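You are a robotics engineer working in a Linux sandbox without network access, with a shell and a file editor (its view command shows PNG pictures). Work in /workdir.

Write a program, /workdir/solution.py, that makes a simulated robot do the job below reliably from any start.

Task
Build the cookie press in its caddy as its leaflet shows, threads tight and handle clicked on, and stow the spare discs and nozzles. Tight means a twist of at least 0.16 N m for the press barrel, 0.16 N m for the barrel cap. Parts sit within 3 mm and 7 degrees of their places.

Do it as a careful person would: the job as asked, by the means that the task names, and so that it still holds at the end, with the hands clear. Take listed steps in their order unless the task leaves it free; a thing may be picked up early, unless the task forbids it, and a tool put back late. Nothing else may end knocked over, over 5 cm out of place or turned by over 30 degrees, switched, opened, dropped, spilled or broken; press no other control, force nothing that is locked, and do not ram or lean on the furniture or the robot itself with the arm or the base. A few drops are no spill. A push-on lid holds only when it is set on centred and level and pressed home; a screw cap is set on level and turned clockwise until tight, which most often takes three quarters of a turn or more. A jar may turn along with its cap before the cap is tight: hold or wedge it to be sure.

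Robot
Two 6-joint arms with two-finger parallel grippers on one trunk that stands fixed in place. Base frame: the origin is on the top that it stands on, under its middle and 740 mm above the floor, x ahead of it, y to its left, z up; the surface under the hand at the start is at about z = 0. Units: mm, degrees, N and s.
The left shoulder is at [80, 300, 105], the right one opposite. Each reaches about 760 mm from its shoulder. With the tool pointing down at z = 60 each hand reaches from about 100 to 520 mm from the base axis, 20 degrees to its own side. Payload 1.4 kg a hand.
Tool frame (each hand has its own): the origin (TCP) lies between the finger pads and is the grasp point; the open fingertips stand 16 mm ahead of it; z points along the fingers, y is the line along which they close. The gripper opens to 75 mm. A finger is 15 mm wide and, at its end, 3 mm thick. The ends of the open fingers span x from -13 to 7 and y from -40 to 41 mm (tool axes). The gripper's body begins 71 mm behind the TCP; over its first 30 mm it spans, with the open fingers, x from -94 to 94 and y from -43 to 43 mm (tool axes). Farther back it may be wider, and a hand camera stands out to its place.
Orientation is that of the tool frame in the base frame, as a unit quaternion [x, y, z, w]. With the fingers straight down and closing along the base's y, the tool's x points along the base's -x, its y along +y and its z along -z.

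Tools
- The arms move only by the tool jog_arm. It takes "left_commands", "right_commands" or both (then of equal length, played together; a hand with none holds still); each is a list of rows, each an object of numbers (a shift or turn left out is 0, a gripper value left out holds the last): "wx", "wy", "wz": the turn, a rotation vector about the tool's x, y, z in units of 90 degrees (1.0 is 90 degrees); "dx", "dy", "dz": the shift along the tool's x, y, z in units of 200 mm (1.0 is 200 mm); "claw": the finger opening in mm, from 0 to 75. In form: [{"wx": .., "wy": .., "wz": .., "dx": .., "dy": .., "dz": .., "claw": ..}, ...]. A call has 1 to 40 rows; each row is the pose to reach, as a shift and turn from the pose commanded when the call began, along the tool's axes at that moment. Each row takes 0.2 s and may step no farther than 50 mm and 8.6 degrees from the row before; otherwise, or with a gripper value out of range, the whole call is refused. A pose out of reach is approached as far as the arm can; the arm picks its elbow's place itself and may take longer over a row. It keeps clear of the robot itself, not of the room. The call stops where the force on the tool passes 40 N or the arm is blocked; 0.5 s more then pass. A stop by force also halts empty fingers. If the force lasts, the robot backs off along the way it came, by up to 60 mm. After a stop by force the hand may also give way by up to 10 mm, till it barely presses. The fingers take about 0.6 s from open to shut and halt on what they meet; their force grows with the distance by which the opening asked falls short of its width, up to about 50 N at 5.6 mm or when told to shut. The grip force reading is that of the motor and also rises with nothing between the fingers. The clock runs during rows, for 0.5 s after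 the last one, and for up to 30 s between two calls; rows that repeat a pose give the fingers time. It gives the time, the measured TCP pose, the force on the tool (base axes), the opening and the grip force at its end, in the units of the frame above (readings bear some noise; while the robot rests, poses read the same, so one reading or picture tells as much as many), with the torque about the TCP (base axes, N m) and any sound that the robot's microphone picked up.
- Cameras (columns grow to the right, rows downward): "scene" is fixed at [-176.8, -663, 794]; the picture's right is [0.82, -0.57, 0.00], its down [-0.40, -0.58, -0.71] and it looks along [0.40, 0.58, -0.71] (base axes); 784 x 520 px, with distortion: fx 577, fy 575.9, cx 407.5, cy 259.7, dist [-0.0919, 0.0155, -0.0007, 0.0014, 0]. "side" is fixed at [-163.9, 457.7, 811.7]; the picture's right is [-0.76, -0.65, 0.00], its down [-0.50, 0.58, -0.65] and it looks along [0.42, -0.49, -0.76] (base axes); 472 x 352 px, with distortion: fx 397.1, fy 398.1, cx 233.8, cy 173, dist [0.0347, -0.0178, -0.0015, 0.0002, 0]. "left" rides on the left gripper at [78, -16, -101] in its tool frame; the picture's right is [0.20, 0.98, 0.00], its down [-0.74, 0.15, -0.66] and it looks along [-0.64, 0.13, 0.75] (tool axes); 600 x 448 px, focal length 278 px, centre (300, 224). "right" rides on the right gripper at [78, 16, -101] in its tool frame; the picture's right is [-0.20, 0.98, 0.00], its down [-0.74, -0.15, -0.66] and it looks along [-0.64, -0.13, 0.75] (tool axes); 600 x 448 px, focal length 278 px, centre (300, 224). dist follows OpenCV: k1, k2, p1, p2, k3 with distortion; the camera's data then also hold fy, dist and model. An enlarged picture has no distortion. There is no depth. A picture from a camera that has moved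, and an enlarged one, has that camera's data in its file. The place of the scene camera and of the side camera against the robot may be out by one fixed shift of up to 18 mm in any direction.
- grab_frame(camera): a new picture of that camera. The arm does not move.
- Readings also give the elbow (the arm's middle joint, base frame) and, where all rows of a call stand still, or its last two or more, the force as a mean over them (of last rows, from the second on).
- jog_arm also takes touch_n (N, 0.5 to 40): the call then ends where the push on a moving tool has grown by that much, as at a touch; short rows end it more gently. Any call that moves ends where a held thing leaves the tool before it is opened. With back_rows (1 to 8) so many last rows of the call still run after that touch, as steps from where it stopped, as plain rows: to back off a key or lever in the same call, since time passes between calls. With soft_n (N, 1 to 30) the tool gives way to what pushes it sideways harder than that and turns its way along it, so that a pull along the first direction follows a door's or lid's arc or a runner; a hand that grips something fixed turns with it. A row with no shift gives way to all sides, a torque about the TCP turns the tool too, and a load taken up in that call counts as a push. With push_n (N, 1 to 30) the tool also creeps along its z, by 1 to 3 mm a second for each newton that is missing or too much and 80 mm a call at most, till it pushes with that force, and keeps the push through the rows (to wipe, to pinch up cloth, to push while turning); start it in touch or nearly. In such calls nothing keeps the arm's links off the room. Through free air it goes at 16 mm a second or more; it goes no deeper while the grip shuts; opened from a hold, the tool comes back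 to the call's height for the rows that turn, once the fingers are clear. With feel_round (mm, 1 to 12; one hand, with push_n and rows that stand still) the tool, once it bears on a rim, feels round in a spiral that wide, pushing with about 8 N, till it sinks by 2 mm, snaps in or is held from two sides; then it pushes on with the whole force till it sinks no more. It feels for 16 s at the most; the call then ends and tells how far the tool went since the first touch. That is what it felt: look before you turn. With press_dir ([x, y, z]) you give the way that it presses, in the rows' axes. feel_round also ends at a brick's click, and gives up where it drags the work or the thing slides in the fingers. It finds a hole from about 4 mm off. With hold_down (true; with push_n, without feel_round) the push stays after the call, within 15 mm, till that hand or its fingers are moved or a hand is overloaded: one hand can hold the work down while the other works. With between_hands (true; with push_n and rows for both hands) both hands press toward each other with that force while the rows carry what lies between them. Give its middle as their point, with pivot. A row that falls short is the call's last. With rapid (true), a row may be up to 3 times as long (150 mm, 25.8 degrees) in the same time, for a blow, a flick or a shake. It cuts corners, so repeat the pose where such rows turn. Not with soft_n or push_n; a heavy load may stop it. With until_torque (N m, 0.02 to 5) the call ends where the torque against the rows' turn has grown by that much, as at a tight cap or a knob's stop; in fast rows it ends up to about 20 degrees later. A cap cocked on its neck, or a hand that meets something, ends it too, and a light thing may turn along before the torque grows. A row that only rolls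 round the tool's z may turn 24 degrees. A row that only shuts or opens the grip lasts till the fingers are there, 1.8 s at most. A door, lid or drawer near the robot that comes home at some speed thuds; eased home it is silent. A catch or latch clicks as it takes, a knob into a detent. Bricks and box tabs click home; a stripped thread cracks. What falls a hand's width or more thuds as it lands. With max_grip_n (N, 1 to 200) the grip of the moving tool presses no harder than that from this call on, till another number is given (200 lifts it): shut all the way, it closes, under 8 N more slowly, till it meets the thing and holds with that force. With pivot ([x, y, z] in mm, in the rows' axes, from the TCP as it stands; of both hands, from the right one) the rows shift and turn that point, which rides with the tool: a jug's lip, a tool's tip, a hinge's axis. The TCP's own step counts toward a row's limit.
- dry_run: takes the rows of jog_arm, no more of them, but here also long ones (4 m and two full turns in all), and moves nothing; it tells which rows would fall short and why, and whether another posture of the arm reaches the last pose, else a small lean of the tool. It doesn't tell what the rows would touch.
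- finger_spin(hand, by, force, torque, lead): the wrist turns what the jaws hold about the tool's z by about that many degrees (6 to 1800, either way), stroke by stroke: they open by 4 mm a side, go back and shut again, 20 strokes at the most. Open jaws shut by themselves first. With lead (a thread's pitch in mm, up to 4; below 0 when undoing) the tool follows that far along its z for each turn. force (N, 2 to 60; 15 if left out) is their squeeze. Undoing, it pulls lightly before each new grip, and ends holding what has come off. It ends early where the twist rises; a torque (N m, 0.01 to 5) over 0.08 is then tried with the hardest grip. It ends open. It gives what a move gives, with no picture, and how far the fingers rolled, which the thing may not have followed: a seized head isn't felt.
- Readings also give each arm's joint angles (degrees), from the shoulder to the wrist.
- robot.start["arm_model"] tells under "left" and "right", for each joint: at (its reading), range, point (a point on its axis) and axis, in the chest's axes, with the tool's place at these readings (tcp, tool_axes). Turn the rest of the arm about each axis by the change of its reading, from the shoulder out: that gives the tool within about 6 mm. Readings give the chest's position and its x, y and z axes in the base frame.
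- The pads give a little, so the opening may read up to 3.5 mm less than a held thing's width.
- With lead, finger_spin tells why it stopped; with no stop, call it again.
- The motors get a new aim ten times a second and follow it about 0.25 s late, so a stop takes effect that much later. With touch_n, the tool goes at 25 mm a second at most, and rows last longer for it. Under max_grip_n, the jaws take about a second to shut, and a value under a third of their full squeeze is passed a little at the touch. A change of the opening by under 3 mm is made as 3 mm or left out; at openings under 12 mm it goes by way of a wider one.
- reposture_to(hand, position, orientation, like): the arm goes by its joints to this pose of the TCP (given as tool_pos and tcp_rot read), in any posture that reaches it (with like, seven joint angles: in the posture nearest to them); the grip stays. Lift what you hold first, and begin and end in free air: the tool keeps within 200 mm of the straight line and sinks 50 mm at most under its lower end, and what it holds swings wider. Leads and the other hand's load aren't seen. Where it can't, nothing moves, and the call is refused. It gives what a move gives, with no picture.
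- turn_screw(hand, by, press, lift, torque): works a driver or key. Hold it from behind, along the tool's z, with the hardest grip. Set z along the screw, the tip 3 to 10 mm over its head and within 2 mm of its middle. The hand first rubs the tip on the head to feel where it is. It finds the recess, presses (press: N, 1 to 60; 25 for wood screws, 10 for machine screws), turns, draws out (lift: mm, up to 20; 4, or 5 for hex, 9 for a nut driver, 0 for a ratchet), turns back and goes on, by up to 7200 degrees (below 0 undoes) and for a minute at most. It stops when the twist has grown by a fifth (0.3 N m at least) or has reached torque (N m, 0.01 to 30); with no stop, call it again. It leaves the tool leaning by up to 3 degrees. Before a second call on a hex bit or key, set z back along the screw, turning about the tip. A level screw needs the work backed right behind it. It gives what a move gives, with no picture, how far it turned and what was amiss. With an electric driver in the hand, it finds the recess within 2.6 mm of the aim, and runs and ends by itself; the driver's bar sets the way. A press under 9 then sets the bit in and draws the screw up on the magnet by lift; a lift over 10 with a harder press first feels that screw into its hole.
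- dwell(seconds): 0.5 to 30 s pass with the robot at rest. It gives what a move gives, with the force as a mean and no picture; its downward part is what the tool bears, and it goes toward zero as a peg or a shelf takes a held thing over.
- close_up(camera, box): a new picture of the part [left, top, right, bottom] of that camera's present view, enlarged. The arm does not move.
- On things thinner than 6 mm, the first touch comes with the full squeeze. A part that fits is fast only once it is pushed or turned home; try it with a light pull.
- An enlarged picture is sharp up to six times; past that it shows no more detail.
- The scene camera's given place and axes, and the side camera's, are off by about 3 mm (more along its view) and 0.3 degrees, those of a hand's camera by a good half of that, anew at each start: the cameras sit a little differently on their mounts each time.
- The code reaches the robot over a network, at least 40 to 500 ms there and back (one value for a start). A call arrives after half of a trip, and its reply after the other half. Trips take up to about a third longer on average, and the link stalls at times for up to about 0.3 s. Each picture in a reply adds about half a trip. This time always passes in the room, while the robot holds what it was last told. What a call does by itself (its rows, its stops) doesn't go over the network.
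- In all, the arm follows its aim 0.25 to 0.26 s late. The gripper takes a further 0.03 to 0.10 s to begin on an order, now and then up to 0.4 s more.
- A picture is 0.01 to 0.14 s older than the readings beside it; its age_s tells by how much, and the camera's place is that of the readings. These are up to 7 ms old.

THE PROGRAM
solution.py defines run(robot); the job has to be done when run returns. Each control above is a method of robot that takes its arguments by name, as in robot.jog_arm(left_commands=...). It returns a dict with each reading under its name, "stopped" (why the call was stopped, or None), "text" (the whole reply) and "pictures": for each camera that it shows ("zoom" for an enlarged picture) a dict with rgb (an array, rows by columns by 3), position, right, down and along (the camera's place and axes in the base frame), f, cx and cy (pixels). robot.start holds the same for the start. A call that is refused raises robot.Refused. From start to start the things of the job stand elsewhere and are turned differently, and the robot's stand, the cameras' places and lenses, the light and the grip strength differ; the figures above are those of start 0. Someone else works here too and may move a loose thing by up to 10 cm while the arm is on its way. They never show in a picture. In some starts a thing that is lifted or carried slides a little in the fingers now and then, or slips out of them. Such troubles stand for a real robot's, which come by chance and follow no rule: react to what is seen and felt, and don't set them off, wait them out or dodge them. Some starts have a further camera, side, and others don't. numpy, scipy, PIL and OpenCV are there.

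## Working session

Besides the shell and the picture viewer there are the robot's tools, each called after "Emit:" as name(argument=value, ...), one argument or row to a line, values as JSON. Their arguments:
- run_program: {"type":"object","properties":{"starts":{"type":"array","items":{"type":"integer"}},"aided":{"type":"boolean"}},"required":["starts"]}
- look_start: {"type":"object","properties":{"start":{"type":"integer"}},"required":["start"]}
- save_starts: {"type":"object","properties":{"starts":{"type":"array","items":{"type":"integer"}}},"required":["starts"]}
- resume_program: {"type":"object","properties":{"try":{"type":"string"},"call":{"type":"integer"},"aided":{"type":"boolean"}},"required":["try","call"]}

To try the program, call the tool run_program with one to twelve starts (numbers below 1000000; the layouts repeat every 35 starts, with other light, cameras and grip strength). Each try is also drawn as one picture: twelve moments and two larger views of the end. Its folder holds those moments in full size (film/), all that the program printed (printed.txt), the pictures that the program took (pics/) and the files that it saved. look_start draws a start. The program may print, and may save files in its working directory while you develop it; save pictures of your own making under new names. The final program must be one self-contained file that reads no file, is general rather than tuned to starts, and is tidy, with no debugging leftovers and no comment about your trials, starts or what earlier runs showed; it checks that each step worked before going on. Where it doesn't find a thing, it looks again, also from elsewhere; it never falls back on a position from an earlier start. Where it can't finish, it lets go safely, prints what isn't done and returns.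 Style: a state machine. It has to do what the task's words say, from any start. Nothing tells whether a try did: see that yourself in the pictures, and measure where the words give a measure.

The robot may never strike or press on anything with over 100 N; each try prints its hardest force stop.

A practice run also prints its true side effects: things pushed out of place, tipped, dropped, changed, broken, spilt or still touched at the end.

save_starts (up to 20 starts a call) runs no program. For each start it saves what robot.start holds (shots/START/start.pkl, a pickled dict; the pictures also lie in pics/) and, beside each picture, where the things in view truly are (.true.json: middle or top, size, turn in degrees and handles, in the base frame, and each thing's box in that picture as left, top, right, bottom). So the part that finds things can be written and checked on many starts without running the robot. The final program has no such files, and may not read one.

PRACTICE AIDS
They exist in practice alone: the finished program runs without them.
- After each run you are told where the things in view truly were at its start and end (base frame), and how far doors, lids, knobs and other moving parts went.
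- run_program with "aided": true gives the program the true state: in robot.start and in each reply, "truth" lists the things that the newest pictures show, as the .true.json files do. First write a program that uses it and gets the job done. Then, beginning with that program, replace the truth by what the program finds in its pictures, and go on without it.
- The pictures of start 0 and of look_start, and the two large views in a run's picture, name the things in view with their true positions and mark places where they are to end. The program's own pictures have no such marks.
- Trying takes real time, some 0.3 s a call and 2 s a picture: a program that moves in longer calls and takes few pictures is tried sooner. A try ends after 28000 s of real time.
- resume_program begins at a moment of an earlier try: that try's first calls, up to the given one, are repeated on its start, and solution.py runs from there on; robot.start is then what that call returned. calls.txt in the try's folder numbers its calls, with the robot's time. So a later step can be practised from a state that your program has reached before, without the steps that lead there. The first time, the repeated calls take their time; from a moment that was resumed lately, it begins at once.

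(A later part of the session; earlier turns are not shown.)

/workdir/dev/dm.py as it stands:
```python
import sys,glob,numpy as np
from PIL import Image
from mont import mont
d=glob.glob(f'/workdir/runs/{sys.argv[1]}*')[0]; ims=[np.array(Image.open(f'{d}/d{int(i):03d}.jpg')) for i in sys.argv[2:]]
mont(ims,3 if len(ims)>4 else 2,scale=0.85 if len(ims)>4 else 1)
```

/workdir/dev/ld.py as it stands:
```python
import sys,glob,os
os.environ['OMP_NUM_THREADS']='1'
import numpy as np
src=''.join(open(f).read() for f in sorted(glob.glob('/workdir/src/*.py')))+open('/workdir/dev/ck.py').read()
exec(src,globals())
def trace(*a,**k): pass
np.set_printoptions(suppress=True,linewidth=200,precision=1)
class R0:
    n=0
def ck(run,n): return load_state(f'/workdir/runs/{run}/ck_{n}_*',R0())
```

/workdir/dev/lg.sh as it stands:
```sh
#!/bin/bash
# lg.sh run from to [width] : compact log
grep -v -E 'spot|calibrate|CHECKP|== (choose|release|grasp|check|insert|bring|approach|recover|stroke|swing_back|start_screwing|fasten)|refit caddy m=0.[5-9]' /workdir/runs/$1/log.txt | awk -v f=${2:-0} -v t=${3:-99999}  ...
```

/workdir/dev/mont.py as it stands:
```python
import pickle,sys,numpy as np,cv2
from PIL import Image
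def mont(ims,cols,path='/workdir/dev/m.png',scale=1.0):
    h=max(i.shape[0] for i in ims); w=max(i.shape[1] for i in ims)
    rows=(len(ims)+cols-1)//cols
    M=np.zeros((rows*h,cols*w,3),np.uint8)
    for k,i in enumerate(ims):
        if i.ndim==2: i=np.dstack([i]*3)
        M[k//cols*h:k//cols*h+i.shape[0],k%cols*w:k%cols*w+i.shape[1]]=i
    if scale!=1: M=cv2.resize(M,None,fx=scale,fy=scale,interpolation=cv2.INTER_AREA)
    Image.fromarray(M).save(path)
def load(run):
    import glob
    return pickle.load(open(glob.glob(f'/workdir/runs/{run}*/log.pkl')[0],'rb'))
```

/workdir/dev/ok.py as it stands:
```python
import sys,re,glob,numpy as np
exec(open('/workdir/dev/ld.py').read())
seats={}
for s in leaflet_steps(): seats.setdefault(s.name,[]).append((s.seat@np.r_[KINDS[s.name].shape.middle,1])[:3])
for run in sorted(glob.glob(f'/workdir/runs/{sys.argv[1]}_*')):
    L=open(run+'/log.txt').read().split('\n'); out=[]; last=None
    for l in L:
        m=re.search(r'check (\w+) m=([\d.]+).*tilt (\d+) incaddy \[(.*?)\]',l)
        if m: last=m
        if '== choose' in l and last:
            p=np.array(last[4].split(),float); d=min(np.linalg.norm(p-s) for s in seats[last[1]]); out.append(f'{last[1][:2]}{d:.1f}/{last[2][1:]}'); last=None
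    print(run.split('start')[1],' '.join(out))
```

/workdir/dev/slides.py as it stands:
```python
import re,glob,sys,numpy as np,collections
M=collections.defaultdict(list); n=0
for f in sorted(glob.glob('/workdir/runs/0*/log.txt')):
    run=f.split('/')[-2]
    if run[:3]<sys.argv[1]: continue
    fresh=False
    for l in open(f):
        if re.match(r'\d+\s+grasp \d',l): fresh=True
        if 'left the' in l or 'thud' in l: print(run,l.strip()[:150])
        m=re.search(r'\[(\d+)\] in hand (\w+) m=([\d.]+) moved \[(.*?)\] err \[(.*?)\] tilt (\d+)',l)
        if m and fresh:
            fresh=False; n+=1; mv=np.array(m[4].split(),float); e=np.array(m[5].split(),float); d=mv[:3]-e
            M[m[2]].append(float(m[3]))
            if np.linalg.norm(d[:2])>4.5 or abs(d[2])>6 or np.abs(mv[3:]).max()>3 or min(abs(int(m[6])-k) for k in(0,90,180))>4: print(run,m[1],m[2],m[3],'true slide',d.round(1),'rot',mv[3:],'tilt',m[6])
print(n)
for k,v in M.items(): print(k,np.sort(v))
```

```bash
cd /workdir; python dev/ok.py 044; cd dev; python slides.py 044 | cut -c1-200; grep -n '!!' ../runs/044_*/log.txt | grep -v CHECK | cut -c1-220
```

```text
286314 gr2.0/.73 bl2.2/.72 ye1.4/.77 pu1.4/.79 no1.0/.76 no0.0/.67 no0.0/.79 no1.0/.64 ri0.0/.57 re0.0/.70 ba0.5/.74 pl1.4/.84 ca0.0/.77 ha0.2/.62
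33960 gr1.2/.74 bl1.3/.71 ye1.1/.79 pu1.7/.70 no1.0/.81 no1.1/.76 no1.1/.79 no1.2/.77 ri1.0/.45 re1.0/.66 ba1.5/.73 pl1.4/.81 ca0.0/.71 ha1.4/.66
534707 gr2.1/.70 bl2.2/.73 ye1.2/.72 pu1.4/.73 no0.9/.73 no1.4/.68 no0.9/.79 no1.0/.80 ri1.0/.41 re1.0/.71 ba0.5/.70 pl0.0/.76 ca0.0/.80 ha0.2/.66
744990 gr1.0/.70 bl1.0/.77 ye1.4/.73 pu1.4/.76 no0.0/.77 no0.0/.77 no0.0/.77 no0.0/.76 ri0.0/.62 re1.0/.70 ba0.5/.73 pl1.0/.77 ca0.0/.77 ha1.0/.67
748483 gr2.4/.73 bl1.5/.69 ye2.3/.67 pu1.4/.74 no0.4/.75 no0.6/.67 no0.6/.82 no0.7/.61 ri1.0/.44 re1.0/.70 ba0.5/.71 pl1.0/.81 ca0.0/.75 ha1.0/.65
849247 gr0.9/.72 bl2.5/.58 ye1.1/.83 pu1.4/.73 no1.0/.75 no0.2/.77 no1.4/.84 no0.9/.79 ri0.0/.51 re1.0/.72 ba0.5/.69 pl1.0/.76 ca0.0/.73 ha1.0/.65
890623 gr2.8/.71 bl0.4/.76 ye2.2/.76 pu2.1/.74 no0.7/.69 no1.0/.68 no0.1/.69 no1.0/.66 ri0.0/.57 re0.0/.69 ba0.5/.70 pl0.0/.83 ca0.0/.67 ha0.2/.65
964471 gr0.5/.77 bl2.3/.73 ye1.3/.75 pu1.6/.80 no0.9/.71 no0.1/.70 no0.8/.66 no1.1/.67 ri0.0/.62 re1.0/.73 ba0.5/.74 pl1.0/.82 ca0.0/.76 ha1.0/.65
044_start33960 97 barrel 0.78 true slide [ 1.8  5.7 -3.3] rot [ 0.1 -0.3 -0. ] tilt 2
044_start744990 111 plunger 0.55 true slide [ -2.5   6.2 -12.4] rot [5.7 3.  0. ] tilt 1
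044_start849247 105 barrel 0.73 true slide [-1.9 -4.4  2.9] rot [-1.4  1.   0. ] tilt 0
044_start890623 97 barrel 0.75 true slide [-3.1 -3.4  2. ] rot [-1.1  1.1 -0. ] tilt 1
125
green [0.31 0.32 0.33 0.37 0.5  0.51 0.52 0.53]
blue [0.36 0.37 0.39 0.42 0.44 0.51 0.54 0.56]
yellow [0.36 0.43 0.48 0.49 0.52 0.52 0.54 0.55]
purple [0.32 0.38 0.41 0.42 0.43 0.43 0.45 0.48]
nozzle [0.62 0.64 0.64 0.64 0.64 0.65 0.65 0.65 0.66 0.66 0.66 0.66 0.67 0.68
 0.69 0.71 0.71 0.72 0.72 0.73 0.75 0.76 0.77 0.77 0.79 0.82 0.83 0.84
 0.84 0.84 0.84 0.85 0.85]
ring [0.35 0.46 0.49 0.5  0.51 0.53 0.54 0.54]
red [0.55 0.63 0.64 0.69 0.71 0.71 0.72 0.77]
barrel [0.62 0.69 0.7  0.7  0.7  0.73 0.73 0.73 0.74 0.74 0.74 0.75 0.76 0.76
 0.78 0.78 0.79 0.8  0.81]
plunger [0.55 0.79 0.81 0.82 0.82 0.82 0.82 0.85]
cap [0.61 0.65 0.65 0.69 0.73 0.73 0.77 0.77 0.81]
handle [0.41 0.45 0.47 0.49 0.5  0.5  0.54 0.56]
../runs/044_start286314/log.txt:376:563 !! The press is built and the spare parts are stowed.
../runs/044_start33960/log.txt:175:274 !! Setback: there is no way to take the nozzle part to its place
../runs/044_start33960/log.txt:395:603 !! The press is built and the spare parts are stowed.
../runs/044_start534707/log.txt:177:278 !! Setback: the nozzle part is not where it was
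../runs/044_start534707/log.txt:323:518 !! Setback: the left arm was stopped
../runs/044_start534707/log.txt:324:518 !! short: row 1 (row 1: the arm would meet the robot's body; short by 5.0 mm and 0.0 degrees)
../runs/044_start534707/log.txt:398:623 !! The press is built and the spare parts are stowed.
../runs/044_start744990/log.txt:181:284 !! Setback: there is no way to take the nozzle part to its place
../runs/044_start744990/log.txt:406:614 !! The press is built and the spare parts are stowed.
../runs/044_start748483/log.txt:101:145 !! Setback: the fingers did not get round the purple part
../runs/044_start748483/log.txt:149:202 !! Setback: the nozzle part is not where it was
../runs/044_start748483/log.txt:399:568 !! The press is built and the spare parts are stowed.
../runs/044_start849247/log.txt:140:209 !! Setback: the nozzle part is not where it was
../runs/044_start849247/log.txt:404:624 !! The press is built and the spare parts are stowed.
../runs/044_start890623/log.txt:376:597 !! The press is built and the spare parts are stowed.
../runs/044_start964471/log.txt:402:614 !! The press is built and the spare parts are stowed.
```

```bash
cd /workdir; dev/lg.sh 044_start748483 125 175 150; echo; dev/lg.sh 044_start534707 490 545 150; echo; dev/lg.sh 044_start744990 490 545 150
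```

```text
130 down 4.0 [0.4 -0.5 5.7 0.1 -0.4 0.1] [2 0.4 2.3] 
131 down -5.0 [0.7 -0.3 0.8 0 -0.6 0 ] [-0.4 0.4 5.9] 
136 [46] check yellow m=0.67 off [1.1 0.1 -0.7 -3.3 0.7 0.7] err [-0.2 -1.8 -0.7] tilt 94 incaddy [-119 -22.1 34 ]
136 == vet purple
136 plan purple right lean 90 final 8 from [365.7 -25.3 26 ]
138 [47] refit drainer m=0.44 moved [0.4 -0.4 -1.2 0.1 0.3 -0.2] 
138 [48] approach purple m=0.42 moved [-0.1 -1.5 -1.8] err [-5.4 -0.6 -1.8] tilt 90 incaddy [-41.2 -301.4 26 ]
145 !! the fingers did not get round the purple part
146 == vet purple
146 plan purple right lean 90 final 12 from [366.2 -25.9 26 ]
148 [49] refit drainer m=0.54 moved [0.6 -0.3 -1 0.4 0.2 -0.2] 
148 [50] approach purple m=0.50 moved [0.2 -0.5 -1.3] err [-4.3 -0.1 -1.3] tilt 90 incaddy [-41.2 -301.4 26 ]
156 grasp 3.1 [-0.2 0.3 -1.1 -0.1 0 0 ]
159 [52] in hand purple m=0.32 moved [-0.2 -0.1 0 0 0 -0.1] err [0.1 -0.8 -1.1] tilt 90 incaddy [-67.6 -24.3 69 ]
159 [53] slid purple m=0.36 moved [-3.2 0.4 -1 12.5 70.8 -0.2] err [-2.9 -0.3 -2 ] tilt 90 incaddy [-67.6 -24.3 69 ]
167 down 4.0 [2 -0.5 7.7 0 -0.4 0 ] [-0.3 -0.1 0.4] 
168 down -5.0 [1.4 -0.5 -0.1 0 -0.4 0 ] [-1.4 1.1 1.8] 
173 [55] refit caddy m=0.49 moved [1.7 2.1 -0.6 -0.1 -0.3 0.3] 
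173 [56] check purple m=0.74 off [1.3 -1.1 -0.1 -0.6 0.1 1 ] err [-0.1 -0.7 -0.1] tilt 90 incaddy [-65.4 -19.8 34 ]
173 == vet nozzle
173 plan nozzle right lean 0 final 6 from [185.8 -89.1 0 ]
175 [57] approach nozzle m=0.72 moved [-1.9 -3.3 -0.7] err [0.2 -2.8 -0.7] tilt 0 incaddy [126.8 -206.6 20 ]

493 down 105.0 [0.1 -1.4 104.1 0 0.1 0.1] [1.1 0.2 0.1] 
494 down 92.0 [0.5 -0.8 91 -0.2 0 0.1] [1.2 0.4 0.7] 
495 down 79.0 [-0.1 -0.6 78 0 0 0.1] [2.5 2.8 2.2] 
496 down 66.0 [-0.2 -0.8 64.6 0 -0.1 0.1] [1 1.2 -0.3] 
497 down 53.0 [-1.3 -1 53.2 -0.1 0 0.2] [1.5 1.2 0.6] 
498 down 40.0 [-0.2 -2 39.6 -0.1 0.1 0.1] [0.8 0.5 1.5] 
499 down 27.0 [-0.1 -1.4 26.3 -0.2 0 0.1] [0.8 1.3 0.1] 
500 down 14.0 [-1.1 -2.5 15.5 0.1 -0.1 0.1] [1.1 1.4 0.3] 
501 down 1.0 [-1.3 -2.6 1.1 0.1 -0.1 0.2] [1 0.9 0.2] 
502 down -5.0 [-1.5 -2.7 0.5 0.7 -0.6 0.3] [0.2 0.1 -0.2] 
507 [107] check plunger m=0.76 off [0.2 0.2 0.4 -0.2 -0.1 0 ] err [0.2 0.5 0.4] tilt 0 incaddy [0 0 123]
507 == vet cap
507 plan cap left lean 30 final 36 from [94.3 -165.3 0 ]
510 [108] approach cap m=0.78 moved [-1.2 -1 -1.2] err [0.6 -2.2 -1.2] tilt 0 incaddy [196.7 -214 9 ]
518 !! the left arm was stopped
518 !! short: row 1 (row 1: the arm would meet the robot's body; short by 5.0 mm and 0.0 degrees)
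520 == vet cap
520 plan cap left lean 40 final 48 from [93.1 -166.3 0 ]
522 [109] approach cap m=0.75 moved [-0.4 -0.1 -0.8] err [0.3 -2.3 -0.8] tilt 0 incaddy [196.7 -214 9 ]
532 grasp 51.5 [-0.5 -0.8 -0.2 0 -0.1 0 ]
535 [111] in hand cap m=0.81 moved [0.9 -0.7 1 0 0 0 ] err [1.1 -0.4 0.4] tilt 0 incaddy [1 0 232]
542 down 47.0 [-0.3 -0.9 48.5 -0.2 -0.1 0.2] [0.5 -1 0.9] 
543 down 34.0 [0.2 -0.9 34.9 -0.1 0.1 0.2] [1.1 0.2 -0.4] 
544 down 21.0 [0.5 -1.2 22.1 -0.1 0 0.2] [0.8 -1.2 0.5] 
545 down 8.0 [0.5 0.1 9.8 0 -0.2 0.3] [0.7 -1 1.9] 

493 [115] in hand plunger m=0.85 moved [0.1 0.3 0.3 0.2 0.1 0 ] err [-0.4 0.5 1.7] tilt 0 incaddy [1 0 255]
498 down 105.0 [0.3 0 105.3 0 0.1 -0.1] [-0.2 1.5 1.1] 
499 down 92.0 [0 0.3 91.8 0 0.1 0 ] [2.2 0.7 1.7] 
500 down 79.0 [0 0.2 78.5 0 0.1 0 ] [-0.1 0.6 0.3] 
501 down 66.0 [0.2 0.3 65.7 -0.1 0.2 0.1] [1.5 1.3 1 ] 
502 down 53.0 [0.3 0.3 52.8 -0.2 0.2 0 ] [0.9 0.5 1 ] 
503 down 40.0 [0.2 -0.5 40.3 0 0.1 0 ] [0.4 1 -0.4] 
504 down 27.0 [0.2 -0.4 27.3 0 0.1 0 ] [1 0.5 0.3] 
505 down 14.0 [0.6 -0.6 13.7 -0.1 0.1 -0.1] [0.4 0.3 1 ] 
506 down 1.0 [0.3 -1 1.7 0.1 -0.1 -0.2] [0.3 0 -0.3] 
507 down -5.0 [-0.3 -1.4 1.4 0.5 -0.7 -0.1] [-1.5 0.1 3.5] 
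512 [117] check plunger m=0.77 off [0.3 0.2 0.9 0 0 0 ] err [0.3 -0.7 0.9] tilt 0 incaddy [-1 0 123]
512 == vet cap
512 plan cap right lean 20 final 31 from [405.1 -251.8 0 ]
514 [118] approach cap m=0.78 moved [1.3 -3.2 -0.1] err [0.3 -4.1 -0.1] tilt 0 incaddy [127 111 9]
523 grasp 51.7 [0.1 0 -0.8 -0.1 0 0 ]
526 [120] in hand cap m=0.69 moved [0.4 -0.1 0.4 0.2 -0.2 0 ] err [-0.7 -0.8 -0.9] tilt 0 incaddy [1 1 234]
536 down 47.0 [0.3 -0.5 48 -0.2 0.1 0.1] [0.2 0.4 0.3] 
537 down 34.0 [0 -0.6 34 -0.2 0.1 0.1] [0.9 0.6 0 ] 
538 down 21.0 [0.1 -0.4 21.2 -0.2 0.1 0.1] [0.1 1.5 0 ] 
539 down 8.0 [0.7 0.1 8.1 -0.2 0.1 0.1] [0.6 0.7 0.9] 
540 down 1.0 [-0.3 -0.2 6 0 0 0.1] [1.3 0.2 4.7] 
542 stroke [0 -74 0] z 5.0 Tz 0.07 
```

```bash
cd /workdir; dev/lg.sh 044_start744990 470 494 150; sed -n '138,147p' runs/044_start748483/calls.txt | cut -c1-330; cd dev; python dm.py 044_start748483 47 48 49 50
```

```text
473 [107] check barrel m=0.73 off [0.4 0.7 -2.7 0.1 0.9 0 ] err [1.4 0.6 -2.3] tilt 0 incaddy [0 0 95]
473 == vet plunger
473 plan plunger right lean 40 final 40 from [130 -436.1 0 ]
475 [108] approach plunger m=0.85 moved [-1.4 0.3 -0.5] err [-4.9 -1.2 -0.5] tilt 0 incaddy [312 -161 80]
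480 grasp 8.6 [0.3 -0.2 0 -0.1 -0.2 0.3]
482 == witness plunger
487 [111] in hand plunger m=0.55 moved [-1.9 5.9 -0.9 5.7 3 0 ] err [0.6 -0.3 11.5] tilt 1 incaddy [4 0 243]
487 [112] slid plunger m=0.84 moved [0.7 -2.6 -11.9 -0.8 0.8 0 ] err [0.2 0.3 0.9] tilt 1 incaddy [4 0 243]
487 == replan plunger
488 == witness plunger
493 [115] in hand plunger m=0.85 moved [0.1 0.3 0.3 0.2 0.1 0 ] err [-0.4 0.5 1.7] tilt 0 incaddy [1 0 255]
138 341.4 s close_up
139 343.1 s jog_arm
140 344.7 s jog_arm
141 346.0 s jog_arm
142 347.5 s jog_arm
143 348.9 s jog_arm
144 350.2 s jog_arm
145 351.5 s jog_arm
146 353.4 s jog_arm
147 356.6 s jog_arm
```

View /workdir/dev/m.png

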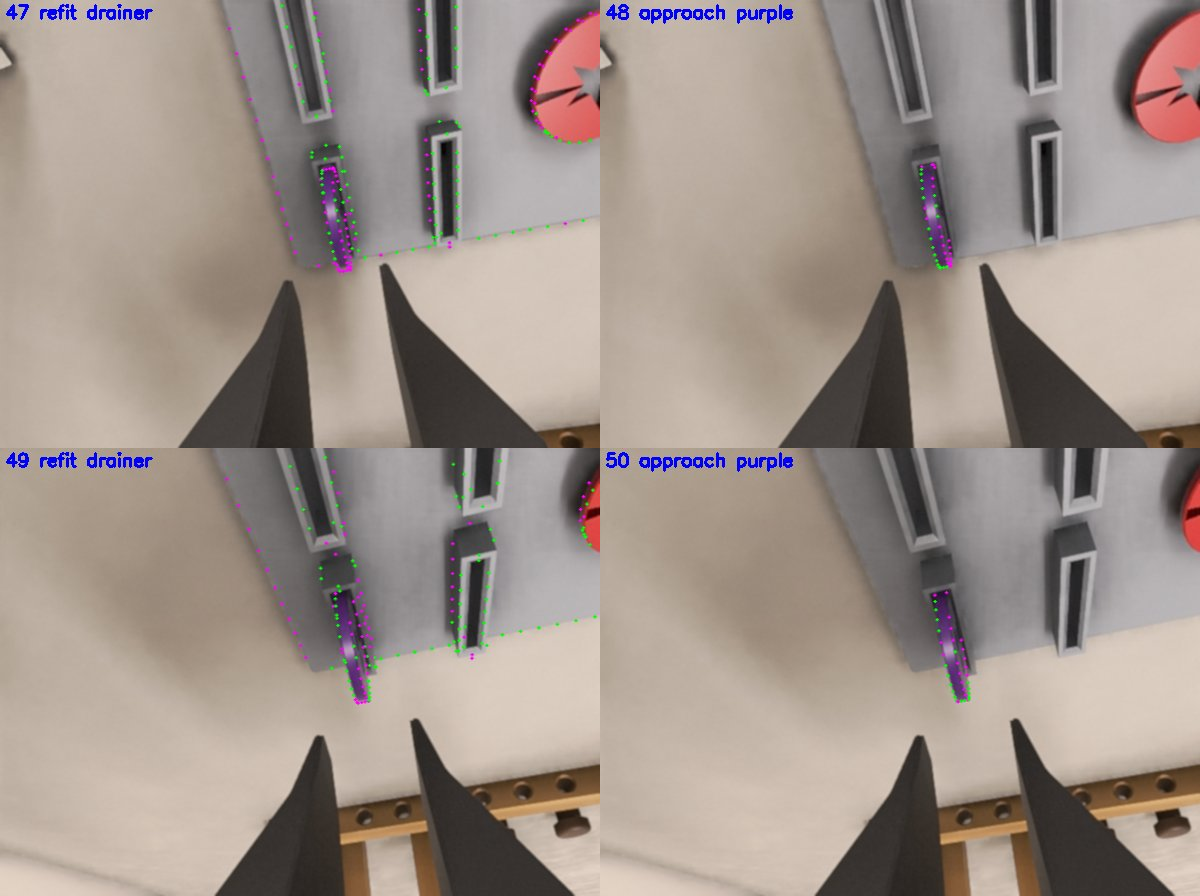

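Emit:
run_program(
  starts=[60181,180582,130533,427089,538670,283486,437382,624318],
  aided=true,
)

```text
start 60181: the program ran to its end; ended at 1185 s after 615 calls; force stops 0; side effects: none; picture: runs/045_start60181/film.png
truly, at the start (base frame, mm): cookie press caddy middle [339.0, -49.0, 14.0], turned -101.0 degrees; six-sided foot ring middle [442.0, -411.0, 14.0], turned -174.0 degrees; red pattern disc middle [331.0, 201.0, 18.0], turned -88.0 degrees; green pattern disc middle [427.0, 173.0, 26.0], turned -88.0 degrees; blue pattern disc middle [379.0, 232.0, 26.0], turned -88.0 degrees; yellow pattern disc middle [382.0, 172.0, 26.0], turned -88.0 degrees; purple pattern disc middle [424.0, 233.0, 26.0], turned -88.0 degrees; plunger middle [203.0, -428.0, 80.0], turned -41.0 degrees; icing nozzle middle [257.0, 247.0, 20.0], turned 88.0 degrees; icing nozzle middle [185.0, 229.0, 20.0], turned 9.0 degrees; icing nozzle middle [268.0, 348.0, 20.0], turned 158.0 degrees; icing nozzle middle [595.0, 183.0, 20.0], turned 86.0 degrees; press barrel middle [214.0, -54.0, 25.0], turned 71.0 degrees; barrel cap middle [116.0, -25.0, 9.0], turned -67.0 degrees; plunger handle middle [347.0, -347.0, 14.0], turned 121.0 degrees; disc drainer middle [375.0, 203.0, 10.0], turned -88.0 degrees
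truly, at the end (base frame, mm): cookie press caddy middle [339.0, -49.0, 14.0], turned -101.0 degrees; six-sided foot ring middle [339.0, -49.0, 28.0], turned 139.0 degrees; red pattern disc middle [338.0, -49.0, 41.0], turned -116.0 degrees; green pattern disc middle [384.0, 64.0, 34.0], turned 79.0 degrees; blue pattern disc middle [374.0, 8.0, 34.0], turned 79.0 degrees; yellow pattern disc middle [340.0, 71.0, 34.0], turned -100.0 degrees; purple pattern disc middle [332.0, 19.0, 34.0], turned -101.0 degrees; plunger middle [339.0, -49.0, 123.0], turned 67.0 degrees; icing nozzle middle [350.0, -118.0, 34.0], turned 30.0 degrees; icing nozzle middle [305.0, -110.0, 34.0], turned 83.0 degrees; icing nozzle middle [296.0, -157.0, 34.0], turned 64.0 degrees; icing nozzle middle [341.0, -165.0, 34.0], turned 41.0 degrees; press barrel middle [339.0, -49.0, 95.0], turned 44.0 degrees; barrel cap middle [339.0, -49.0, 155.0], turned -149.0 degrees; plunger handle middle [339.0, -49.0, 205.0], turned 175.0 degrees; square post middle [370.0, 520.0, 93.0], turned -90.0 degrees
Setback: there is no way to take the blue part to its place
Setback: there is no way to take the nozzle part to its place
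The press is built and the spare parts are stowed.

start 180582: the program ran to its end; ended at 1048 s after 576 calls; force stops 0; side effects: none; picture: runs/045_start180582/film.png
truly, at the start (base frame, mm): cookie press caddy middle [256.0, 36.0, 14.0], turned 177.0 degrees; six-sided foot ring middle [248.0, -146.0, 14.0], turned 146.0 degrees; red pattern disc middle [355.0, 250.0, 18.0], turned -94.0 degrees; green pattern disc middle [447.0, 212.0, 26.0], turned -94.0 degrees; blue pattern disc middle [407.0, 275.0, 26.0], turned -94.0 degrees; yellow pattern disc middle [402.0, 215.0, 26.0], turned -94.0 degrees; purple pattern disc middle [452.0, 272.0, 26.0], turned -94.0 degrees; plunger middle [383.0, -311.0, 80.0], turned -5.0 degrees; icing nozzle middle [557.0, 283.0, 20.0], turned -8.0 degrees; icing nozzle middle [439.0, 365.0, 20.0], turned -155.0 degrees; icing nozzle middle [144.0, 256.0, 20.0], turned -102.0 degrees; icing nozzle middle [175.0, 180.0, 20.0], turned -141.0 degrees; press barrel middle [384.0, -170.0, 25.0], turned 145.0 degrees; barrel cap middle [114.0, -170.0, 9.0], turned -175.0 degrees; plunger handle middle [259.0, -315.0, 14.0], turned 97.0 degrees; disc drainer middle [400.0, 247.0, 10.0], turned -94.0 degrees
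truly, at the end (base frame, mm): cookie press caddy middle [256.0, 36.0, 14.0], turned 177.0 degrees; six-sided foot ring middle [256.0, 36.0, 28.0], turned 177.0 degrees; red pattern disc middle [256.0, 36.0, 41.0], turned -143.0 degrees; green pattern disc middle [375.0, 7.0, 34.0], turned 178.0 degrees; blue pattern disc middle [317.0, 9.0, 34.0], turned 178.0 degrees; yellow pattern disc middle [375.0, 51.0, 34.0], turned 178.0 degrees; purple pattern disc middle [319.0, 53.0, 34.0], turned 178.0 degrees; plunger middle [256.0, 35.0, 123.0], turned 51.0 degrees; icing nozzle middle [144.0, 63.0, 34.0], turned -77.0 degrees; icing nozzle middle [141.0, 17.0, 34.0], turned 118.0 degrees; press barrel middle [256.0, 36.0, 95.0], turned -119.0 degrees; barrel cap middle [256.0, 36.0, 155.0], turned -128.0 degrees; plunger handle middle [256.0, 35.0, 205.0], turned -167.0 degrees; disc drainer middle [399.0, 247.0, 10.0], turned -94.0 degrees; drilled rail middle [350.0, 490.0, 12.0], turned 0.0 degrees; square post middle [370.0, 570.0, 93.0], turned -90.0 degrees
The press is built and the spare parts are stowed.

start 130533: the program ran to its end; ended at 1095 s after 571 calls; force stops 0; side effects: none; picture: runs/045_start130533/film.png
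truly, at the start (base frame, mm): cookie press caddy middle [242.0, 36.0, 14.0], turned 166.0 degrees; six-sided foot ring middle [223.0, -282.0, 14.0], turned -124.0 degrees; red pattern disc middle [354.0, 330.0, 18.0], turned -95.0 degrees; green pattern disc middle [446.0, 290.0, 26.0], turned -95.0 degrees; blue pattern disc middle [406.0, 354.0, 26.0], turned -95.0 degrees; yellow pattern disc middle [401.0, 294.0, 26.0], turned -95.0 degrees; purple pattern disc middle [450.0, 350.0, 26.0], turned -95.0 degrees; plunger middle [308.0, 218.0, 80.0], turned -115.0 degrees; icing nozzle middle [155.0, 191.0, 20.0], turned 79.0 degrees; icing nozzle middle [413.0, 164.0, 20.0], turned 145.0 degrees; icing nozzle middle [548.0, 312.0, 20.0], turned -148.0 degrees; icing nozzle middle [222.0, 296.0, 20.0], turned 171.0 degrees; press barrel middle [514.0, -289.0, 25.0], turned -133.0 degrees; barrel cap middle [237.0, -161.0, 9.0], turned -61.0 degrees; plunger handle middle [323.0, -226.0, 14.0], turned 76.0 degrees; disc drainer middle [398.0, 326.0, 10.0], turned -95.0 degrees
truly, at the end (base frame, mm): cookie press caddy middle [242.0, 36.0, 14.0], turned 166.0 degrees; six-sided foot ring middle [242.0, 36.0, 28.0], turned -15.0 degrees; red pattern disc middle [242.0, 35.0, 41.0], turned -160.0 degrees; green pattern disc middle [352.0, -15.0, 34.0], turned 167.0 degrees; blue pattern disc middle [297.0, -2.0, 34.0], turned 167.0 degrees; yellow pattern disc middle [362.0, 27.0, 34.0], turned 167.0 degrees; purple pattern disc middle [308.0, 41.0, 34.0], turned 167.0 degrees; plunger middle [242.0, 35.0, 123.0], turned -149.0 degrees; icing nozzle middle [173.0, 28.0, 34.0], turned 25.0 degrees; icing nozzle middle [126.0, 40.0, 34.0], turned 94.0 degrees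; icing nozzle middle [137.0, 84.0, 34.0], turned -128.0 degrees; icing nozzle middle [183.0, 73.0, 34.0], turned 102.0 degrees; press barrel middle [242.0, 36.0, 95.0], turned 150.0 degrees; barrel cap middle [242.0, 36.0, 155.0], turned -50.0 degrees; plunger handle middle [242.0, 35.0, 205.0], turned 116.0 degrees; disc drainer middle [394.0, 326.0, 10.0], turned -95.0 degrees
The press is built and the spare parts are stowed.

start 427089: the program ran to its end; ended at 1026 s after 554 calls; force stops 0; side effects: none; picture: runs/045_start427089/film.png
truly, at the start (base frame, mm): cookie press caddy middle [333.0, 199.0, 14.0], turned -87.0 degrees; six-sided foot ring middle [240.0, -226.0, 14.0], turned -133.0 degrees; red pattern disc middle [327.0, 482.0, 18.0], turned -89.0 degrees; green pattern disc middle [422.0, 452.0, 26.0], turned -89.0 degrees; blue pattern disc middle [376.0, 511.0, 26.0], turned -89.0 degrees; yellow pattern disc middle [377.0, 451.0, 26.0], turned -89.0 degrees; purple pattern disc middle [421.0, 512.0, 26.0], turned -89.0 degrees; plunger middle [220.0, -69.0, 80.0], turned -96.0 degrees; icing nozzle middle [257.0, 585.0, 20.0], turned 88.0 degrees; icing nozzle middle [73.0, 521.0, 20.0], turned 124.0 degrees; icing nozzle middle [157.0, 305.0, 20.0], turned 116.0 degrees; icing nozzle middle [169.0, 214.0, 20.0], turned -156.0 degrees; press barrel middle [163.0, 91.0, 25.0], turned 163.0 degrees; barrel cap middle [380.0, -143.0, 9.0], turned 134.0 degrees; plunger handle middle [515.0, -59.0, 14.0], turned -33.0 degrees; screw knob middle [230.0, 770.0, 14.0], turned -90.0 degrees
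truly, at the end (base frame, mm): cookie press caddy middle [333.0, 199.0, 14.0], turned -87.0 degrees; six-sided foot ring middle [333.0, 199.0, 28.0], turned -28.0 degrees; red pattern disc middle [332.0, 199.0, 41.0], turned -137.0 degrees; green pattern disc middle [350.0, 316.0, 34.0], turned -87.0 degrees; blue pattern disc middle [353.0, 263.0, 34.0], turned 93.0 degrees; yellow pattern disc middle [307.0, 318.0, 34.0], turned 93.0 degrees; purple pattern disc middle [309.0, 260.0, 34.0], turned -87.0 degrees; plunger middle [332.0, 199.0, 123.0], turned -50.0 degrees; icing nozzle middle [317.0, 84.0, 34.0], turned 37.0 degrees; icing nozzle middle [363.0, 87.0, 34.0], turned 11.0 degrees; icing nozzle middle [315.0, 132.0, 34.0], turned 128.0 degrees; icing nozzle middle [360.0, 135.0, 34.0], turned 162.0 degrees; press barrel middle [333.0, 199.0, 95.0], turned 163.0 degrees; barrel cap middle [333.0, 199.0, 155.0], turned 163.0 degrees; plunger handle middle [332.0, 199.0, 205.0], turned -10.0 degrees; pot ring middle [273.0, -488.0, 9.0], turned -90.0 degrees
Setback: there is no way to take the nozzle part to its place
The press is built and the spare parts are stowed.

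start 538670: the program ran to its end; ended at 1234 s after 619 calls; force stops 0; side effects: none; picture: runs/045_start538670/film.png
truly, at the start (base frame, mm): cookie press caddy middle [344.0, -201.0, 14.0], turned -87.0 degrees; six-sided foot ring middle [464.0, -262.0, 14.0], turned 168.0 degrees; red pattern disc middle [349.0, 55.0, 18.0], turned -100.0 degrees; green pattern disc middle [437.0, 7.0, 26.0], turned -100.0 degrees; blue pattern disc middle [403.0, 74.0, 26.0], turned -100.0 degrees; yellow pattern disc middle [393.0, 15.0, 26.0], turned -100.0 degrees; purple pattern disc middle [448.0, 66.0, 26.0], turned -100.0 degrees; plunger middle [269.0, -458.0, 80.0], turned 69.0 degrees; icing nozzle middle [237.0, -42.0, 20.0], turned 82.0 degrees; icing nozzle middle [191.0, -205.0, 20.0], turned -14.0 degrees; icing nozzle middle [210.0, 181.0, 20.0], turned 155.0 degrees; icing nozzle middle [441.0, 173.0, 20.0], turned -61.0 degrees; press barrel middle [388.0, -489.0, 25.0], turned 48.0 degrees; barrel cap middle [66.0, -468.0, 9.0], turned -145.0 degrees; plunger handle middle [234.0, -353.0, 14.0], turned -137.0 degrees; square post middle [370.0, 370.0, 93.0], turned -90.0 degrees
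truly, at the end (base frame, mm): cookie press caddy middle [344.0, -201.0, 14.0], turned -87.0 degrees; six-sided foot ring middle [344.0, -201.0, 28.0], turned -88.0 degrees; red pattern disc middle [344.0, -200.0, 41.0], turned -23.0 degrees; green pattern disc middle [362.0, -82.0, 34.0], turned -87.0 degrees; blue pattern disc middle [365.0, -137.0, 34.0], turned -86.0 degrees; yellow pattern disc middle [317.0, -83.0, 34.0], turned -86.0 degrees; purple pattern disc middle [320.0, -136.0, 34.0], turned -87.0 degrees; plunger middle [344.0, -200.0, 123.0], turned 125.0 degrees; icing nozzle middle [326.0, -268.0, 34.0], turned 41.0 degrees; icing nozzle middle [372.0, -266.0, 34.0], turned -5.0 degrees; icing nozzle middle [329.0, -316.0, 34.0], turned 104.0 degrees; icing nozzle middle [375.0, -313.0, 34.0], turned -103.0 degrees; press barrel middle [344.0, -201.0, 95.0], turned -148.0 degrees; barrel cap middle [344.0, -201.0, 155.0], turned 5.0 degrees; plunger handle middle [344.0, -200.0, 205.0], turned -63.0 degrees; square post middle [370.0, 370.0, 93.0], turned -90.0 degrees
Setback: there is no way to take the nozzle part to its place
The press is built and the spare parts are stowed.

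start 283486: the program ran to its end; ended at 1244 s after 606 calls; force stops 0; side effects: none; picture: runs/045_start283486/film.png
truly, at the start (base frame, mm): cookie press caddy middle [343.0, 63.0, 14.0], turned 1.0 degrees; six-sided foot ring middle [376.0, 227.0, 14.0], turned 42.0 degrees; red pattern disc middle [334.0, 416.0, 18.0], turned -93.0 degrees; green pattern disc middle [427.0, 379.0, 26.0], turned -93.0 degrees; blue pattern disc middle [386.0, 441.0, 26.0], turned -93.0 degrees; yellow pattern disc middle [382.0, 381.0, 26.0], turned -93.0 degrees; purple pattern disc middle [431.0, 439.0, 26.0], turned -93.0 degrees; plunger middle [235.0, -62.0, 80.0], turned -11.0 degrees; icing nozzle middle [259.0, 415.0, 20.0], turned 65.0 degrees; icing nozzle middle [259.0, 244.0, 20.0], turned 99.0 degrees; icing nozzle middle [468.0, 260.0, 20.0], turned -16.0 degrees; icing nozzle middle [390.0, 153.0, 20.0], turned -38.0 degrees; press barrel middle [134.0, -119.0, 25.0], turned 125.0 degrees; barrel cap middle [430.0, -222.0, 9.0], turned 164.0 degrees; plunger handle middle [394.0, -53.0, 14.0], turned -148.0 degrees; disc drainer middle [379.0, 413.0, 10.0], turned -93.0 degrees
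truly, at the end (base frame, mm): cookie press caddy middle [343.0, 63.0, 14.0], turned 1.0 degrees; six-sided foot ring middle [343.0, 62.0, 28.0], turned 0.0 degrees; red pattern disc middle [342.0, 63.0, 41.0], turned -153.0 degrees; green pattern disc middle [223.0, 85.0, 34.0], turned -179.0 degrees; blue pattern disc middle [277.0, 86.0, 34.0], turned -179.0 degrees; yellow pattern disc middle [223.0, 41.0, 34.0], turned -179.0 degrees; purple pattern disc middle [278.0, 43.0, 34.0], turned -179.0 degrees; plunger middle [342.0, 63.0, 123.0], turned 7.0 degrees; icing nozzle middle [457.0, 42.0, 34.0], turned -18.0 degrees; icing nozzle middle [456.0, 88.0, 34.0], turned -163.0 degrees; icing nozzle middle [409.0, 41.0, 34.0], turned -22.0 degrees; icing nozzle middle [408.0, 87.0, 34.0], turned -11.0 degrees; press barrel middle [343.0, 62.0, 95.0], turned -67.0 degrees; barrel cap middle [343.0, 62.0, 155.0], turned -151.0 degrees; plunger handle middle [342.0, 63.0, 205.0], turned -135.0 degrees; pot ring middle [273.0, -488.0, 9.0], turned -90.0 degrees
Setback: the left arm was stopped
The press is built and the spare parts are stowed.

start 437382: the program ran to its end; ended at 1336 s after 614 calls; force stops 0; side effects: none; picture: runs/045_start437382/film.png
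truly, at the start (base frame, mm): cookie press caddy middle [233.0, -56.0, 14.0], turned -88.0 degrees; six-sided foot ring middle [100.0, -158.0, 14.0], turned -88.0 degrees; red pattern disc middle [316.0, 210.0, 18.0], turned -105.0 degrees; green pattern disc middle [400.0, 156.0, 26.0], turned -105.0 degrees; blue pattern disc middle [371.0, 225.0, 26.0], turned -105.0 degrees; yellow pattern disc middle [356.0, 167.0, 26.0], turned -105.0 degrees; purple pattern disc middle [415.0, 214.0, 26.0], turned -105.0 degrees; plunger middle [377.0, -289.0, 80.0], turned -137.0 degrees; icing nozzle middle [230.0, 235.0, 20.0], turned -139.0 degrees; icing nozzle middle [42.0, 113.0, 20.0], turned 130.0 degrees; icing nozzle middle [120.0, -16.0, 20.0], turned -141.0 degrees; icing nozzle middle [418.0, 26.0, 20.0], turned 39.0 degrees; press barrel middle [365.0, -121.0, 25.0], turned 131.0 degrees; barrel cap middle [181.0, -301.0, 9.0], turned -144.0 degrees; plunger handle middle [347.0, -429.0, 14.0], turned 179.0 degrees; disc drainer middle [359.0, 199.0, 10.0], turned -105.0 degrees
truly, at the end (base frame, mm): cookie press caddy middle [232.0, -56.0, 14.0], turned -88.0 degrees; six-sided foot ring middle [232.0, -56.0, 28.0], turned -148.0 degrees; red pattern disc middle [232.0, -56.0, 41.0], turned -148.0 degrees; green pattern disc middle [252.0, 61.0, 34.0], turned -87.0 degrees; blue pattern disc middle [255.0, 10.0, 34.0], turned 93.0 degrees; yellow pattern disc middle [208.0, 59.0, 34.0], turned 93.0 degrees; purple pattern disc middle [210.0, 9.0, 34.0], turned 93.0 degrees; plunger middle [232.0, -57.0, 123.0], turned -84.0 degrees; icing nozzle middle [261.0, -169.0, 34.0], turned 54.0 degrees; icing nozzle middle [213.0, -123.0, 34.0], turned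 161.0 degrees; icing nozzle middle [259.0, -121.0, 34.0], turned -177.0 degrees; icing nozzle middle [215.0, -171.0, 34.0], turned -122.0 degrees; press barrel middle [232.0, -56.0, 95.0], turned -150.0 degrees; barrel cap middle [232.0, -56.0, 155.0], turned -40.0 degrees; plunger handle middle [232.0, -57.0, 205.0], turned -99.0 degrees; square post middle [320.0, 520.0, 93.0], turned -90.0 degrees
Setback: the caddy is not to be seen
Setback: the left arm has no free way
Setback: the left arm has no free way
Setback: there is no way to take the nozzle part to its place
The press is built and the spare parts are stowed.

start 624318: the program ran to its end; ended at 996 s after 464 calls; force stops 0; side effects: none; picture: runs/045_start624318/film.png
truly, at the start (base frame, mm): cookie press caddy middle [291.0, -208.0, 14.0], turned -88.0 degrees; six-sided foot ring middle [156.0, -294.0, 14.0], turned 162.0 degrees; red pattern disc middle [348.0, 42.0, 18.0], turned -66.0 degrees; green pattern disc middle [448.0, 52.0, 26.0], turned -66.0 degrees; blue pattern disc middle [382.0, 88.0, 26.0], turned -66.0 degrees; yellow pattern disc middle [407.0, 33.0, 26.0], turned -66.0 degrees; purple pattern disc middle [423.0, 106.0, 26.0], turned -66.0 degrees; plunger middle [310.0, -442.0, 80.0], turned -172.0 degrees; icing nozzle middle [392.0, 194.0, 20.0], turned 172.0 degrees; icing nozzle middle [228.0, 224.0, 20.0], turned 155.0 degrees; icing nozzle middle [207.0, -172.0, 20.0], turned 173.0 degrees; icing nozzle middle [398.0, -198.0, 20.0], turned -7.0 degrees; press barrel middle [436.0, -350.0, 25.0], turned -7.0 degrees; barrel cap middle [371.0, -534.0, 9.0], turned 105.0 degrees; plunger handle middle [110.0, -464.0, 14.0], turned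 -154.0 degrees; square post middle [370.0, 370.0, 93.0], turned -90.0 degrees
truly, at the end (base frame, mm): cookie press caddy middle [287.0, -209.0, 14.0], turned -89.0 degrees; six-sided foot ring middle [156.0, -294.0, 14.0], turned 162.0 degrees; red pattern disc middle [349.0, 42.0, 18.0], turned -66.0 degrees; green pattern disc middle [309.0, -92.0, 34.0], turned -89.0 degrees; blue pattern disc middle [311.0, -145.0, 34.0], turned -89.0 degrees; yellow pattern disc middle [266.0, -89.0, 34.0], turned 90.0 degrees; purple pattern disc middle [267.0, -143.0, 34.0], turned -89.0 degrees; plunger middle [310.0, -442.0, 80.0], turned -172.0 degrees; icing nozzle middle [312.0, -323.0, 34.0], turned -136.0 degrees; icing nozzle middle [266.0, -323.0, 34.0], turned 48.0 degrees; icing nozzle middle [266.0, -275.0, 34.0], turned 141.0 degrees; icing nozzle middle [312.0, -275.0, 34.0], turned -20.0 degrees; press barrel middle [436.0, -350.0, 25.0], turned -7.0 degrees; barrel cap middle [371.0, -534.0, 9.0], turned 105.0 degrees; plunger handle middle [110.0, -464.0, 14.0], turned -154.0 degrees; square post middle [370.0, 370.0, 93.0], turned -90.0 degrees
Setback: the nozzle part is not where it was
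Setback: the nozzle part did not go in
Setback: the nozzle part did not go in
Setback: there is no way to take the ring part to its place
Setback: there is no way to take the ring part to its place
Setback: there is no way to take the ring part to its place
Setback: there is no way to take the ring part to its place
Setback: there is no way to take the ring part to its place
Setback: there is no way to take the ring part to its place
Setback: the right arm was stopped on its way
Setback: there is no way to take the ring part to its place
Setback: there is no way to take the ring part to its place
Setback: there is no way to take the ring part to its place
Setback: there is no way to take the ring part to its place
Setback: there is no way to take the ring part to its place
Not done: ring, red, barrel, plunger, cap, handle
```

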